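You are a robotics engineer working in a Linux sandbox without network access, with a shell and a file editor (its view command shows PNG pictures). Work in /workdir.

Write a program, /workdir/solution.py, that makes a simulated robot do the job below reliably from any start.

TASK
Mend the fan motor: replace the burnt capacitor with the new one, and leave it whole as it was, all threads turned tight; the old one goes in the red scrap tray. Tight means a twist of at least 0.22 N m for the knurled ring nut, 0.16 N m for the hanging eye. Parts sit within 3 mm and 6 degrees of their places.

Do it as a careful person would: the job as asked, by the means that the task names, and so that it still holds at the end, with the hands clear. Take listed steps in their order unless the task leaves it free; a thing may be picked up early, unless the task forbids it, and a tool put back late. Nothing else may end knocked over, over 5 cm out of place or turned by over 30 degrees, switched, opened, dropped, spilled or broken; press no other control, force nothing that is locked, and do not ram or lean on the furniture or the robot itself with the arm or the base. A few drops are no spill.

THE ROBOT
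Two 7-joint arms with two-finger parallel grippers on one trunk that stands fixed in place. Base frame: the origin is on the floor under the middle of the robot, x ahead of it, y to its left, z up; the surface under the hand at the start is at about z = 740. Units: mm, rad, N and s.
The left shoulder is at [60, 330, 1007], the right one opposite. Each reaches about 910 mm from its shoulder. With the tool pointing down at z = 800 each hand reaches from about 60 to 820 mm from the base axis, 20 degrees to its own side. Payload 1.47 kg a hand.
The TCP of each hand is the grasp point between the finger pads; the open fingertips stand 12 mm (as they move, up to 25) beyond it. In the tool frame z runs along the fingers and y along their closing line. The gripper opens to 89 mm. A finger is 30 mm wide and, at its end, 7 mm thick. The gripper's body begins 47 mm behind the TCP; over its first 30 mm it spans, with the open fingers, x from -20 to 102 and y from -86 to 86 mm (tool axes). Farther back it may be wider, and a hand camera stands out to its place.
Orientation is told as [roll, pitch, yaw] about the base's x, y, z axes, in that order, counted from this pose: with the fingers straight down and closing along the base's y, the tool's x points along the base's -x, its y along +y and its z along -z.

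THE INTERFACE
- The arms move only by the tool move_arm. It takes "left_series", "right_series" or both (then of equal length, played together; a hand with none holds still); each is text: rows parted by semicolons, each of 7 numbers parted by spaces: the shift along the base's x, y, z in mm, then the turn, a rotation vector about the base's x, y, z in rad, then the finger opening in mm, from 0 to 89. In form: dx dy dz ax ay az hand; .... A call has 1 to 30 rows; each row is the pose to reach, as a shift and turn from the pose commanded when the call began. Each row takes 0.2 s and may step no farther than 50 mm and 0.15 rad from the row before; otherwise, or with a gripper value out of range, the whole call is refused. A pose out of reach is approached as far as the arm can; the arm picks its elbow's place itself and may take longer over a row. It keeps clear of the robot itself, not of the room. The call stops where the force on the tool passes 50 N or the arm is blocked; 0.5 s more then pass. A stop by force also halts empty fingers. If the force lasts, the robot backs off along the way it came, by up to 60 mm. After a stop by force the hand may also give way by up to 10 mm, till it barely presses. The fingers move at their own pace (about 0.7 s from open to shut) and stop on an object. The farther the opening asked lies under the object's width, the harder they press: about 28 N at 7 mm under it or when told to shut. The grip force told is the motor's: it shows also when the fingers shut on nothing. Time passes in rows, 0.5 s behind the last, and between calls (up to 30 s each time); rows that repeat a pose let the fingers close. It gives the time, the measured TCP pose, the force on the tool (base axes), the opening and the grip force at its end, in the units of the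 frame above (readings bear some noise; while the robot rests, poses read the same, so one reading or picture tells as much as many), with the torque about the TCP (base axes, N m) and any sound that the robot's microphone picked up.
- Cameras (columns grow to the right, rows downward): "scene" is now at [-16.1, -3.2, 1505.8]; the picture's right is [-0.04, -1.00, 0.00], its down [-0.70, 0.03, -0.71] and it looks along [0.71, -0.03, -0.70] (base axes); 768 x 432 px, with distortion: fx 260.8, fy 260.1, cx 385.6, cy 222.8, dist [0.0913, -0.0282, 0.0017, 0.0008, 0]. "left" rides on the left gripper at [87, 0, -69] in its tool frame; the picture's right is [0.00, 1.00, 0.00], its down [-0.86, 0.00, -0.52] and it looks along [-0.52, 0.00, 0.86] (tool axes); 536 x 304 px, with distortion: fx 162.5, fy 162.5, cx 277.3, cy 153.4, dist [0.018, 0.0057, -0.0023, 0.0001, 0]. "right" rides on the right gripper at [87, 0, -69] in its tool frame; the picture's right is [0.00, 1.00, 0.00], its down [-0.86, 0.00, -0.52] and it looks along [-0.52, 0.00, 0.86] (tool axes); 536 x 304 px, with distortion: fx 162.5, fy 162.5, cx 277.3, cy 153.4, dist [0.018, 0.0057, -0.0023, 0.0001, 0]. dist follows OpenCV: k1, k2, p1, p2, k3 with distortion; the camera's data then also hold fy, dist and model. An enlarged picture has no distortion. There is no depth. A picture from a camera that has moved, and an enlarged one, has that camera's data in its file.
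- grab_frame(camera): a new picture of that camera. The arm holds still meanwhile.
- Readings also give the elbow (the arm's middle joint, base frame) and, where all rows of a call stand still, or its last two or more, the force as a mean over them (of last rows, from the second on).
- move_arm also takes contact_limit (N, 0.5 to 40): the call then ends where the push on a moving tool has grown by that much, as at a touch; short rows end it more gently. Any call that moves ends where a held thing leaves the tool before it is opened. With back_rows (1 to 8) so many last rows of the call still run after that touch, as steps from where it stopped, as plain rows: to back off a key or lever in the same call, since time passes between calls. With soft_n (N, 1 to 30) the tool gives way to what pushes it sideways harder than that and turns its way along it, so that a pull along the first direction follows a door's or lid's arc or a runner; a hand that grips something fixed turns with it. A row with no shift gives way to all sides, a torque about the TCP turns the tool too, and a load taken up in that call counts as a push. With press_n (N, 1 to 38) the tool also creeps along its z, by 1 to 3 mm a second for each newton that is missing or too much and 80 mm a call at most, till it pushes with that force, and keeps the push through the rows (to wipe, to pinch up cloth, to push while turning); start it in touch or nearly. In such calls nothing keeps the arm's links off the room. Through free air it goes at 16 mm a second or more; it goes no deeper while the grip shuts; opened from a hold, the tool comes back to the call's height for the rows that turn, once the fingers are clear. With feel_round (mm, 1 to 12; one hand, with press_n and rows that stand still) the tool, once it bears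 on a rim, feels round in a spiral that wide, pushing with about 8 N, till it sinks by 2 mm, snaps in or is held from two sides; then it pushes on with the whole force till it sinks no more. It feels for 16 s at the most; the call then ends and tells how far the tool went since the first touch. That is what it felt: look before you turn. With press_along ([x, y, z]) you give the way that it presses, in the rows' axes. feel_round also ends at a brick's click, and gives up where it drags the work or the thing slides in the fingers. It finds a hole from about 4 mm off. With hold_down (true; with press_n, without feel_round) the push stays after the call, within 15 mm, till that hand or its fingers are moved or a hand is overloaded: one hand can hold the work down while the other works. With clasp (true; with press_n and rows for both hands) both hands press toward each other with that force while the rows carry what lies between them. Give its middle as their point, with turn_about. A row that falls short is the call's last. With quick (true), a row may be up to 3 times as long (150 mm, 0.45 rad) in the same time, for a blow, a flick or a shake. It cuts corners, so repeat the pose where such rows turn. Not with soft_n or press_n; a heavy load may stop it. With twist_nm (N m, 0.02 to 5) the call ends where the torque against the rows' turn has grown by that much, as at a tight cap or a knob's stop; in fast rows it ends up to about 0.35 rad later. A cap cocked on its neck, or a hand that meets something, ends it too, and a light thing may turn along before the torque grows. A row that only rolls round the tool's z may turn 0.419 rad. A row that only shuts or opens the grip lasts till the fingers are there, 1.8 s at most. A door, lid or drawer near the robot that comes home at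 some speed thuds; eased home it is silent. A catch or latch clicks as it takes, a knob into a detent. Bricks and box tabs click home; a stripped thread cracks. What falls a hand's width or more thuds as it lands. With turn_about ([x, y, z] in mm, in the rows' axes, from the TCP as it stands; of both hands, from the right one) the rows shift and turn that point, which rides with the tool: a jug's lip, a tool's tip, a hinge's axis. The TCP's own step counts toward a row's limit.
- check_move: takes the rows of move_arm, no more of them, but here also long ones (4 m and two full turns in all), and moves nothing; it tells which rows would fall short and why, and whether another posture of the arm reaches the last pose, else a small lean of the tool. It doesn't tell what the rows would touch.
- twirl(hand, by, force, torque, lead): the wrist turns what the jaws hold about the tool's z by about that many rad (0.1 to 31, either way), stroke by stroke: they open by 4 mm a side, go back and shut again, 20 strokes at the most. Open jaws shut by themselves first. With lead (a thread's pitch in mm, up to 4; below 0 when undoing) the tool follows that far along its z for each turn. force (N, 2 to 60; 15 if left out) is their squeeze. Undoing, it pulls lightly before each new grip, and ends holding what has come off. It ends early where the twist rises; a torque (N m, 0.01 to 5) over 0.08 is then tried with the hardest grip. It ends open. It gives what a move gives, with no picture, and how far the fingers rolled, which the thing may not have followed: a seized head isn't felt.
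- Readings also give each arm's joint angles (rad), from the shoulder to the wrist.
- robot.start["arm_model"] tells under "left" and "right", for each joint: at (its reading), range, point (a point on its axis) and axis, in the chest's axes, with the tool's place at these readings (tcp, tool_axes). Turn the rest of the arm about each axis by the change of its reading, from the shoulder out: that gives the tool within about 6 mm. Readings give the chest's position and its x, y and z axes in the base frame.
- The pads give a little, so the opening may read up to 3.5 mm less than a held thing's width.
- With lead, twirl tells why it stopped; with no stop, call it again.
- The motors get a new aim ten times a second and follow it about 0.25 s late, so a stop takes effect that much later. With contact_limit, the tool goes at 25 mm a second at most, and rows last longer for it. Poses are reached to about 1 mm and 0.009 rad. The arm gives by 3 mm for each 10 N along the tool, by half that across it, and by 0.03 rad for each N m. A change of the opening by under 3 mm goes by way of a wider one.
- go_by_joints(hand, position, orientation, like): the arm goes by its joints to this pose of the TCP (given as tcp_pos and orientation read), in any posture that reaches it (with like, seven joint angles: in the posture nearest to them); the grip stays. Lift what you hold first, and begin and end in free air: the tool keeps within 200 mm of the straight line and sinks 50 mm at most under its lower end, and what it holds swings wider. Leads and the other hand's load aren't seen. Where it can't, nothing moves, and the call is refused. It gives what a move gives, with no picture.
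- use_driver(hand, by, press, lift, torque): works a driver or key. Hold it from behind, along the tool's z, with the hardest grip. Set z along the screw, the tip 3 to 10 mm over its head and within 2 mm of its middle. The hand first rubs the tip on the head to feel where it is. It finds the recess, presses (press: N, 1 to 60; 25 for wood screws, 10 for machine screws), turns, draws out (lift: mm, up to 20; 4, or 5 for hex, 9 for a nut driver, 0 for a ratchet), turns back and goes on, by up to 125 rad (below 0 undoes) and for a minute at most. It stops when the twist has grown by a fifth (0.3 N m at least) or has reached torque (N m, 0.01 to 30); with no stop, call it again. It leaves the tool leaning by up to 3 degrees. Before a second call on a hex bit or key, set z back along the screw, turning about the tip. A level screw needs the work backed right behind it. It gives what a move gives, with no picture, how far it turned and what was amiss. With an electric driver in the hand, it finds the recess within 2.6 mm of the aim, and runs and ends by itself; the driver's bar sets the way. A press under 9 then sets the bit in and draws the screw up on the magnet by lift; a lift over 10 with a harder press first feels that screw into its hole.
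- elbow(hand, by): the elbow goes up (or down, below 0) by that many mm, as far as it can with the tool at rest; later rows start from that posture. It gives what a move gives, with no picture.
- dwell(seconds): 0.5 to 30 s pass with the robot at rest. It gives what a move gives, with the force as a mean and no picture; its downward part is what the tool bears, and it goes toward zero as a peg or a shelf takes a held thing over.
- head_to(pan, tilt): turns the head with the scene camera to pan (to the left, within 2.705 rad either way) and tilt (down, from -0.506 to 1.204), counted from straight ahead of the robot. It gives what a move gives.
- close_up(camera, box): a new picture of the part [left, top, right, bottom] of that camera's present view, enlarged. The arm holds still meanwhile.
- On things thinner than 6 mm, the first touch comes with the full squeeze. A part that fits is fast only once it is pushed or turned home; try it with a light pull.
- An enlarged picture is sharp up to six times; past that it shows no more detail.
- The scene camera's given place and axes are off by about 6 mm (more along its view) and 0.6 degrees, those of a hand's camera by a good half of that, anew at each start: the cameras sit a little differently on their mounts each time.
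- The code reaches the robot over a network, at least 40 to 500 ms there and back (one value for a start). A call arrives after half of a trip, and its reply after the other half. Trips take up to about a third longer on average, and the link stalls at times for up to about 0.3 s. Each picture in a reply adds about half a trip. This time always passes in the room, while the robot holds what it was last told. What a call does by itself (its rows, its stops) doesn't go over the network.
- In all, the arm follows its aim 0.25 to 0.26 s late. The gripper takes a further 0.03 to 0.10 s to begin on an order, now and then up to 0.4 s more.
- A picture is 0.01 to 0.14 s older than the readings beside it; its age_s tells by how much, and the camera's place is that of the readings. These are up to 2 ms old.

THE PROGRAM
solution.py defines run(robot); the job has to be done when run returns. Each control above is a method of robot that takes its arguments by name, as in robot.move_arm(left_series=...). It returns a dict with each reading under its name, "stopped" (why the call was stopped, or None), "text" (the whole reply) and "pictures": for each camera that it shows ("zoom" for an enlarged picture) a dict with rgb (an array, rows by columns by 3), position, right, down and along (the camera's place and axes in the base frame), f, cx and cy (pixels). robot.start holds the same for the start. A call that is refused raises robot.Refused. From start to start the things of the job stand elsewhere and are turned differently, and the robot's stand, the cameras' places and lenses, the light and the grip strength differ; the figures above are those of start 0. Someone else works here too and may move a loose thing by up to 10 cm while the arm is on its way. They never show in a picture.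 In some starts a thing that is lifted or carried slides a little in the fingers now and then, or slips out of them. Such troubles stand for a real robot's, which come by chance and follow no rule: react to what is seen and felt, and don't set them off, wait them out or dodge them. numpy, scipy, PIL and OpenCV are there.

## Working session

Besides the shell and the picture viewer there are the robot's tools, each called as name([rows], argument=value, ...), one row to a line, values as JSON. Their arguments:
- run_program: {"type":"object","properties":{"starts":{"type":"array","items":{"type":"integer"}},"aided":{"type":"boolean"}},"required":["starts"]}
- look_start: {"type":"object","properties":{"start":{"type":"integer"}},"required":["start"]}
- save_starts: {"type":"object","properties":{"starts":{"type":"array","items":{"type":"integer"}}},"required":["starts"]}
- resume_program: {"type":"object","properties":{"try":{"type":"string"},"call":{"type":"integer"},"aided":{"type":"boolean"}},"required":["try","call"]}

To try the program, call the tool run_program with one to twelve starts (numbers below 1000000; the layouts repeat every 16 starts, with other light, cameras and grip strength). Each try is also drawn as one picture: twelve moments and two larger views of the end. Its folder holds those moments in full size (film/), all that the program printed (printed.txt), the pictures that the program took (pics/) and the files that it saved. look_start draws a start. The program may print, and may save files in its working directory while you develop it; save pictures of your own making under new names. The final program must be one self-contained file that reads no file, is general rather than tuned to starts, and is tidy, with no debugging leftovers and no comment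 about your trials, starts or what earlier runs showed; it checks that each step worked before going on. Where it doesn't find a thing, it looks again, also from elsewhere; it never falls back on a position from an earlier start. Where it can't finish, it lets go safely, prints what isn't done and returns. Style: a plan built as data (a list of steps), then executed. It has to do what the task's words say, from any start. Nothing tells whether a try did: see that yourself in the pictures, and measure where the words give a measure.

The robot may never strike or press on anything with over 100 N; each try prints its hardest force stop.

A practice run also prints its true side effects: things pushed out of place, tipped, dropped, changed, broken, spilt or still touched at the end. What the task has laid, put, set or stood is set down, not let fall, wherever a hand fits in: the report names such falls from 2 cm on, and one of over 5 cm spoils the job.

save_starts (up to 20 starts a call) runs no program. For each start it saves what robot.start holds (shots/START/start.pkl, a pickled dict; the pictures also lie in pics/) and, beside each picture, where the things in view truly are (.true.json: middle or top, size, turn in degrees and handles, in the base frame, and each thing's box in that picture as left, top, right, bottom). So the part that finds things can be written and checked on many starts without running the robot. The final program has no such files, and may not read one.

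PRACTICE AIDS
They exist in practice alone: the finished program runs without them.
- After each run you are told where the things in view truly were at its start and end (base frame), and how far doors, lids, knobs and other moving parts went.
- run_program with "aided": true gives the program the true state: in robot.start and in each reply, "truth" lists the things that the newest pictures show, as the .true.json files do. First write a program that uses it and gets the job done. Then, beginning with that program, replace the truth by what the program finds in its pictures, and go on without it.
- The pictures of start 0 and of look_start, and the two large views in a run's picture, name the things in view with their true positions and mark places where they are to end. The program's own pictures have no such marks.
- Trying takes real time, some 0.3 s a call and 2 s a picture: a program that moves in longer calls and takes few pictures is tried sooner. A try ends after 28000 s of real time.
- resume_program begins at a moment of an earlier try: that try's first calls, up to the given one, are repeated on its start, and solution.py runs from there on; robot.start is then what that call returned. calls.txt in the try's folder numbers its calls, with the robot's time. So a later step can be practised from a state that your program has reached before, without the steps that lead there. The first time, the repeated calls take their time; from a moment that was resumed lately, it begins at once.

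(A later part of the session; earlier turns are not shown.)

run_program(starts=[172,173,174,175,176,177,178,179,180,181,182,183])

```text
start 172: the program ran to its end; ended at 1058 s after 518 calls; force stops 0; side effects: none; picture: runs/072_start172/film.png
truly, at the start (base frame, mm): canopy middle [700.0, 150.0, 840.0], turned -90.0 degrees; new capacitor middle [720.0, -40.0, 754.0], turned 134.0 degrees; knurled ring nut middle [700.0, 150.0, 884.0], turned -90.0 degrees; hanging eye middle [700.0, 150.0, 920.0], turned -90.0 degrees; fan scrap tray top [730.0, -210.0, 744.0], turned -90.0 degrees
truly, at the end (base frame, mm): canopy middle [700.0, 149.0, 840.0], turned -90.0 degrees; new capacitor middle [669.0, 150.0, 820.0], turned -91.0 degrees; knurled ring nut middle [700.0, 150.0, 884.0], turned -168.0 degrees; hanging eye middle [700.0, 150.0, 920.0], turned 91.0 degrees; burnt capacitor middle [744.0, -208.0, 758.0], turned -90.0 degrees; fan scrap tray top [730.0, -210.0, 744.0], turned -90.0 degrees
The fan motor is mended.

start 173: the program ran to its end; ended at 875 s after 501 calls; force stops 0; side effects: none; picture: runs/072_start173/film.png
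truly, at the start (base frame, mm): canopy middle [650.0, 100.0, 840.0], turned -90.0 degrees; new capacitor middle [486.0, -32.0, 754.0], turned -58.0 degrees; knurled ring nut middle [650.0, 100.0, 884.0], turned -90.0 degrees; hanging eye middle [650.0, 100.0, 920.0], turned -90.0 degrees; fan scrap tray top [680.0, -260.0, 744.0], turned -90.0 degrees
truly, at the end (base frame, mm): canopy middle [650.0, 99.0, 840.0], turned -90.0 degrees; new capacitor middle [619.0, 100.0, 820.0], turned -91.0 degrees; knurled ring nut middle [650.0, 100.0, 884.0], turned -167.0 degrees; hanging eye middle [650.0, 100.0, 920.0], turned 89.0 degrees; burnt capacitor middle [664.0, -257.0, 758.0], turned -91.0 degrees; fan scrap tray top [680.0, -260.0, 744.0], turned -90.0 degrees
The fan motor is mended.

start 174: the program ran to its end; ended at 817 s after 498 calls; force stops 0; side effects: none; picture: runs/072_start174/film.png
truly, at the start (base frame, mm): canopy middle [650.0, 200.0, 840.0], turned -90.0 degrees; new capacitor middle [749.0, 51.0, 754.0], turned -28.0 degrees; knurled ring nut middle [650.0, 200.0, 884.0], turned -90.0 degrees; hanging eye middle [650.0, 200.0, 920.0], turned -90.0 degrees; fan scrap tray top [680.0, -160.0, 744.0], turned -90.0 degrees
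truly, at the end (base frame, mm): canopy middle [650.0, 199.0, 840.0], turned -90.0 degrees; new capacitor middle [619.0, 200.0, 820.0], turned -90.0 degrees; knurled ring nut middle [650.0, 200.0, 884.0], turned -152.0 degrees; hanging eye middle [650.0, 200.0, 920.0], turned 92.0 degrees; burnt capacitor middle [678.0, -161.0, 758.0], turned -90.0 degrees; fan scrap tray top [680.0, -160.0, 744.0], turned -90.0 degrees
The fan motor is mended.

start 175: the program ran to its end; ended at 946 s after 555 calls; force stops 0; side effects: none; picture: runs/072_start175/film.png
truly, at the start (base frame, mm): canopy middle [650.0, 150.0, 840.0], turned -90.0 degrees; new capacitor middle [711.0, -26.0, 754.0], turned -177.0 degrees; knurled ring nut middle [650.0, 150.0, 884.0], turned -90.0 degrees; hanging eye middle [650.0, 150.0, 920.0], turned -90.0 degrees; fan scrap tray top [611.0, -168.0, 744.0], turned -179.0 degrees
truly, at the end (base frame, mm): canopy middle [651.0, 150.0, 840.0], turned -91.0 degrees; new capacitor middle [619.0, 150.0, 820.0], turned -90.0 degrees; knurled ring nut middle [650.0, 150.0, 884.0], turned 165.0 degrees; hanging eye middle [650.0, 150.0, 920.0], turned 93.0 degrees; burnt capacitor middle [603.0, -173.0, 758.0], turned -178.0 degrees; fan scrap tray top [611.0, -168.0, 744.0], turned -179.0 degrees
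Trouble: the fingers missed the canopy.
The fan motor is mended.

start 176: the program ran to its end; ended at 875 s after 489 calls; force stops 0; side effects: none; picture: runs/072_start176/film.png
truly, at the start (base frame, mm): canopy middle [700.0, 150.0, 840.0], turned -90.0 degrees; new capacitor middle [556.0, 76.0, 754.0], turned -96.0 degrees; knurled ring nut middle [700.0, 150.0, 884.0], turned -90.0 degrees; hanging eye middle [700.0, 150.0, 920.0], turned -90.0 degrees; fan scrap tray top [730.0, -210.0, 744.0], turned -90.0 degrees
truly, at the end (base frame, mm): canopy middle [701.0, 149.0, 840.0], turned -90.0 degrees; new capacitor middle [669.0, 150.0, 820.0], turned -90.0 degrees; knurled ring nut middle [700.0, 150.0, 884.0], turned -166.0 degrees; hanging eye middle [700.0, 150.0, 920.0], turned 90.0 degrees; burnt capacitor middle [745.0, -210.0, 758.0], turned -90.0 degrees; fan scrap tray top [730.0, -210.0, 744.0], turned -90.0 degrees
The fan motor is mended.

start 177: the program ran to its end; ended at 823 s after 499 calls; force stops 0; side effects: none; picture: runs/072_start177/film.png
truly, at the start (base frame, mm): canopy middle [600.0, 150.0, 840.0], turned -90.0 degrees; new capacitor middle [496.0, -126.0, 754.0], turned -133.0 degrees; knurled ring nut middle [600.0, 150.0, 884.0], turned -90.0 degrees; hanging eye middle [600.0, 150.0, 920.0], turned -90.0 degrees; fan scrap tray top [642.0, -92.0, 744.0], turned 92.0 degrees
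truly, at the end (base frame, mm): canopy middle [600.0, 149.0, 840.0], turned -90.0 degrees; new capacitor middle [569.0, 150.0, 820.0], turned -90.0 degrees; knurled ring nut middle [600.0, 150.0, 884.0], turned -167.0 degrees; hanging eye middle [600.0, 150.0, 920.0], turned 93.0 degrees; burnt capacitor middle [643.0, -95.0, 758.0], turned -87.0 degrees; fan scrap tray top [642.0, -92.0, 744.0], turned 92.0 degrees
The fan motor is mended.

start 178: the program ran to its end; ended at 932 s after 496 calls; force stops 0; side effects: none; picture: runs/072_start178/film.png
truly, at the start (base frame, mm): canopy middle [600.0, 50.0, 840.0], turned -90.0 degrees; new capacitor middle [685.0, -113.0, 754.0], turned -58.0 degrees; knurled ring nut middle [600.0, 50.0, 884.0], turned -90.0 degrees; hanging eye middle [600.0, 50.0, 920.0], turned -90.0 degrees; fan scrap tray top [501.0, -200.0, 744.0], turned 177.0 degrees; red scrap tray middle [501.0, -200.0, 755.0], turned 177.0 degrees
truly, at the end (base frame, mm): canopy middle [601.0, 50.0, 840.0], turned -90.0 degrees; new capacitor middle [569.0, 50.0, 820.0], turned -90.0 degrees; knurled ring nut middle [600.0, 50.0, 884.0], turned -151.0 degrees; hanging eye middle [600.0, 50.0, 920.0], turned 93.0 degrees; burnt capacitor middle [504.0, -200.0, 758.0], turned -3.0 degrees; fan scrap tray top [501.0, -200.0, 744.0], turned 177.0 degrees
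The fan motor is mended.

start 179: the program ran to its end; ended at 900 s after 524 calls; force stops 0; side effects: none; picture: runs/072_start179/film.png
truly, at the start (base frame, mm): canopy middle [700.0, 100.0, 840.0], turned -90.0 degrees; new capacitor middle [590.0, -130.0, 754.0], turned -142.0 degrees; knurled ring nut middle [700.0, 100.0, 884.0], turned -90.0 degrees; hanging eye middle [700.0, 100.0, 920.0], turned -90.0 degrees; fan scrap tray top [730.0, -260.0, 744.0], turned -90.0 degrees
truly, at the end (base frame, mm): canopy middle [700.0, 100.0, 840.0], turned -90.0 degrees; new capacitor middle [669.0, 100.0, 820.0], turned -90.0 degrees; knurled ring nut middle [700.0, 100.0, 884.0], turned 163.0 degrees; hanging eye middle [700.0, 100.0, 920.0], turned 93.0 degrees; burnt capacitor middle [736.0, -269.0, 758.0], turned -90.0 degrees; fan scrap tray top [730.0, -260.0, 744.0], turned -90.0 degrees
The fan motor is mended.

start 180: the program ran to its end; ended at 962 s after 489 calls; force stops 0; side effects: none; picture: runs/072_start180/film.png
truly, at the start (base frame, mm): canopy middle [600.0, 250.0, 840.0], turned -90.0 degrees; new capacitor middle [600.0, 50.0, 754.0], turned 164.0 degrees; knurled ring nut middle [600.0, 250.0, 884.0], turned -90.0 degrees; hanging eye middle [600.0, 250.0, 920.0], turned -90.0 degrees; fan scrap tray top [560.0, -54.0, 744.0], turned -180.0 degrees
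truly, at the end (base frame, mm): canopy middle [600.0, 249.0, 840.0], turned -90.0 degrees; new capacitor middle [569.0, 250.0, 820.0], turned -90.0 degrees; knurled ring nut middle [600.0, 250.0, 884.0], turned -166.0 degrees; hanging eye middle [600.0, 250.0, 920.0], turned 93.0 degrees; burnt capacitor middle [562.0, -55.0, 758.0], turned 0.0 degrees; fan scrap tray top [560.0, -54.0, 744.0], turned -180.0 degrees
Trouble: the fingers met something at the new capacitor.
The fan motor is mended.

start 181: the program ran to its end; ended at 977 s after 508 calls; force stops 0; side effects: none; picture: runs/072_start181/film.png
truly, at the start (base frame, mm): canopy middle [600.0, 200.0, 840.0], turned -90.0 degrees; new capacitor middle [480.0, 43.0, 754.0], turned 42.0 degrees; knurled ring nut middle [600.0, 200.0, 884.0], turned -90.0 degrees; hanging eye middle [600.0, 200.0, 920.0], turned -90.0 degrees; fan scrap tray top [630.0, -160.0, 744.0], turned -90.0 degrees
truly, at the end (base frame, mm): canopy middle [601.0, 200.0, 840.0], turned -90.0 degrees; new capacitor middle [569.0, 200.0, 820.0], turned -91.0 degrees; knurled ring nut middle [600.0, 200.0, 884.0], turned 179.0 degrees; hanging eye middle [600.0, 200.0, 920.0], turned 92.0 degrees; burnt capacitor middle [643.0, -162.0, 758.0], turned -89.0 degrees; fan scrap tray top [630.0, -160.0, 744.0], turned -90.0 degrees
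The fan motor is mended.

start 182: the program ran to its end; ended at 918 s after 478 calls; force stops 0; side effects: none; picture: runs/072_start182/film.png
truly, at the start (base frame, mm): canopy middle [650.0, 250.0, 840.0], turned -90.0 degrees; new capacitor middle [451.0, 196.0, 754.0], turned -114.0 degrees; knurled ring nut middle [650.0, 250.0, 884.0], turned -90.0 degrees; hanging eye middle [650.0, 250.0, 920.0], turned -90.0 degrees; fan scrap tray top [654.0, 11.0, 744.0], turned -126.0 degrees
truly, at the end (base frame, mm): canopy middle [651.0, 250.0, 840.0], turned -90.0 degrees; new capacitor middle [619.0, 250.0, 820.0], turned -90.0 degrees; knurled ring nut middle [650.0, 250.0, 884.0], turned -167.0 degrees; hanging eye middle [650.0, 250.0, 920.0], turned 91.0 degrees; burnt capacitor middle [655.0, 10.0, 758.0], turned 54.0 degrees; fan scrap tray top [654.0, 11.0, 744.0], turned -126.0 degrees
The fan motor is mended.

start 183: the program ran to its end; ended at 1036 s after 495 calls; force stops 0; side effects: none; picture: runs/072_start183/film.png
truly, at the start (base frame, mm): canopy middle [600.0, 200.0, 840.0], turned -90.0 degrees; new capacitor middle [390.0, 156.0, 754.0], turned -159.0 degrees; knurled ring nut middle [600.0, 200.0, 884.0], turned -90.0 degrees; hanging eye middle [600.0, 200.0, 920.0], turned -90.0 degrees; fan scrap tray top [630.0, -160.0, 744.0], turned -90.0 degrees
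truly, at the end (base frame, mm): canopy middle [601.0, 200.0, 840.0], turned -90.0 degrees; new capacitor middle [569.0, 200.0, 820.0], turned -90.0 degrees; knurled ring nut middle [600.0, 200.0, 884.0], turned -164.0 degrees; hanging eye middle [600.0, 200.0, 920.0], turned 89.0 degrees; burnt capacitor middle [644.0, -160.0, 758.0], turned -90.0 degrees; fan scrap tray top [630.0, -160.0, 744.0], turned -90.0 degrees
The fan motor is mended.
```

View /workdir/runs/072_start180/film.png

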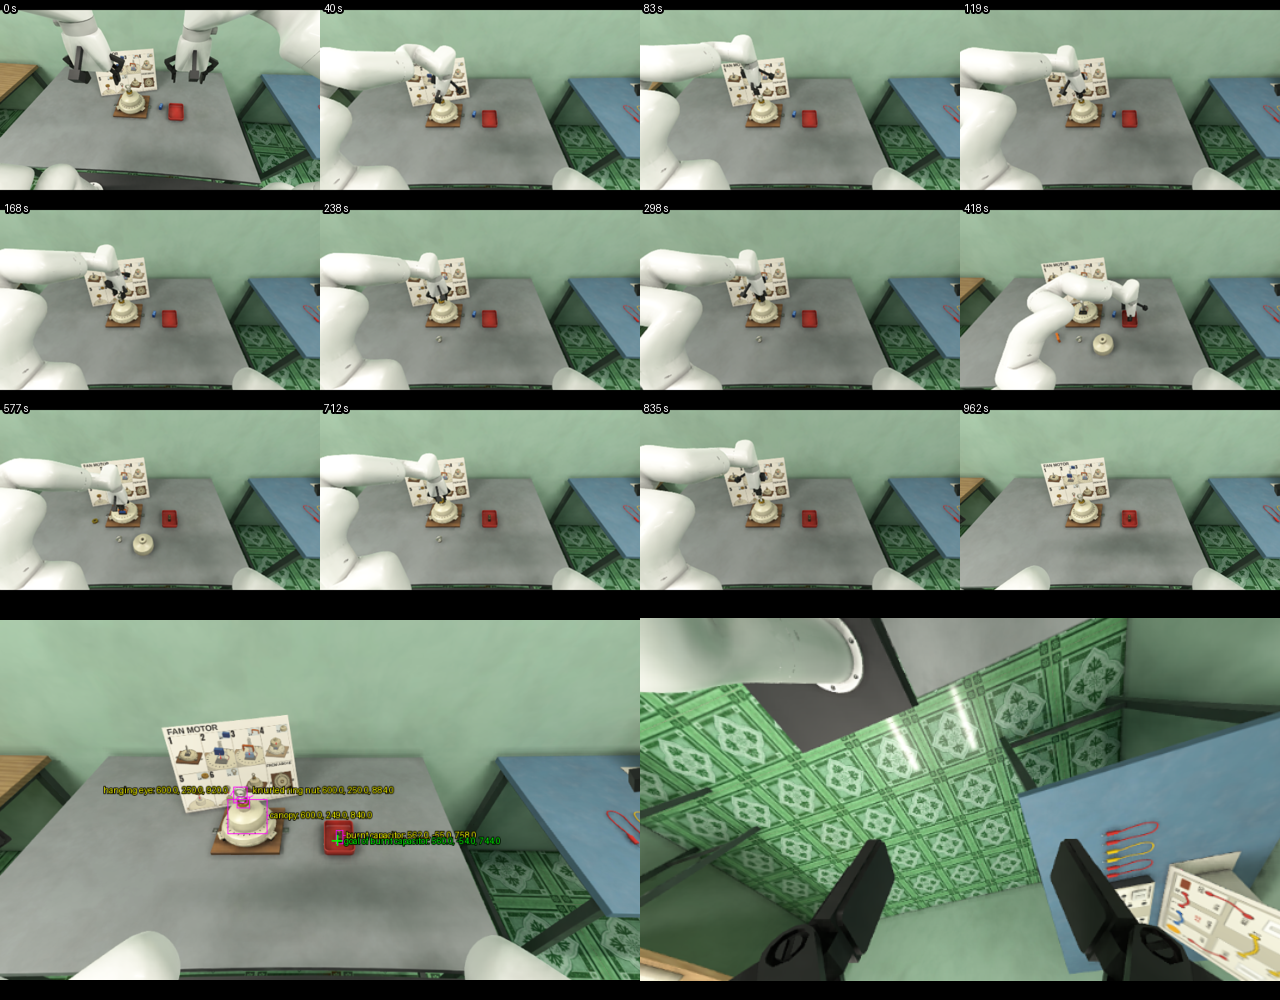

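```bash
cd /workdir && md5sum solution.py dev/clean_v11.py runs/072_start183/solution.py; grep -nE "open\(|imwrite|\.save\(|pickle|truth|dev only|_forget" solution.py; python3 -m pyflakes solution.py; tail -12 solution.py
```

```text
48560dd120f5e0c86779a3379739cb18  solution.py
48560dd120f5e0c86779a3379739cb18  dev/clean_v11.py
48560dd120f5e0c86779a3379739cb18  runs/072_start183/solution.py
                job.bench.lose(trouble.part, trouble.pose)
    return False


def run(robot):
    job = Job(robot)
    for index, (_, action, *arguments) in enumerate(PLAN):
        if not carry_out(job, action, *arguments):
            carry_out(job, Job.rest)
            print("Not done: " + "; ".join(name for name, *_ in PLAN[index:-1]) + ".")
            return
    print("The fan motor is mended.")
python3.13: No module named pyflakes
```

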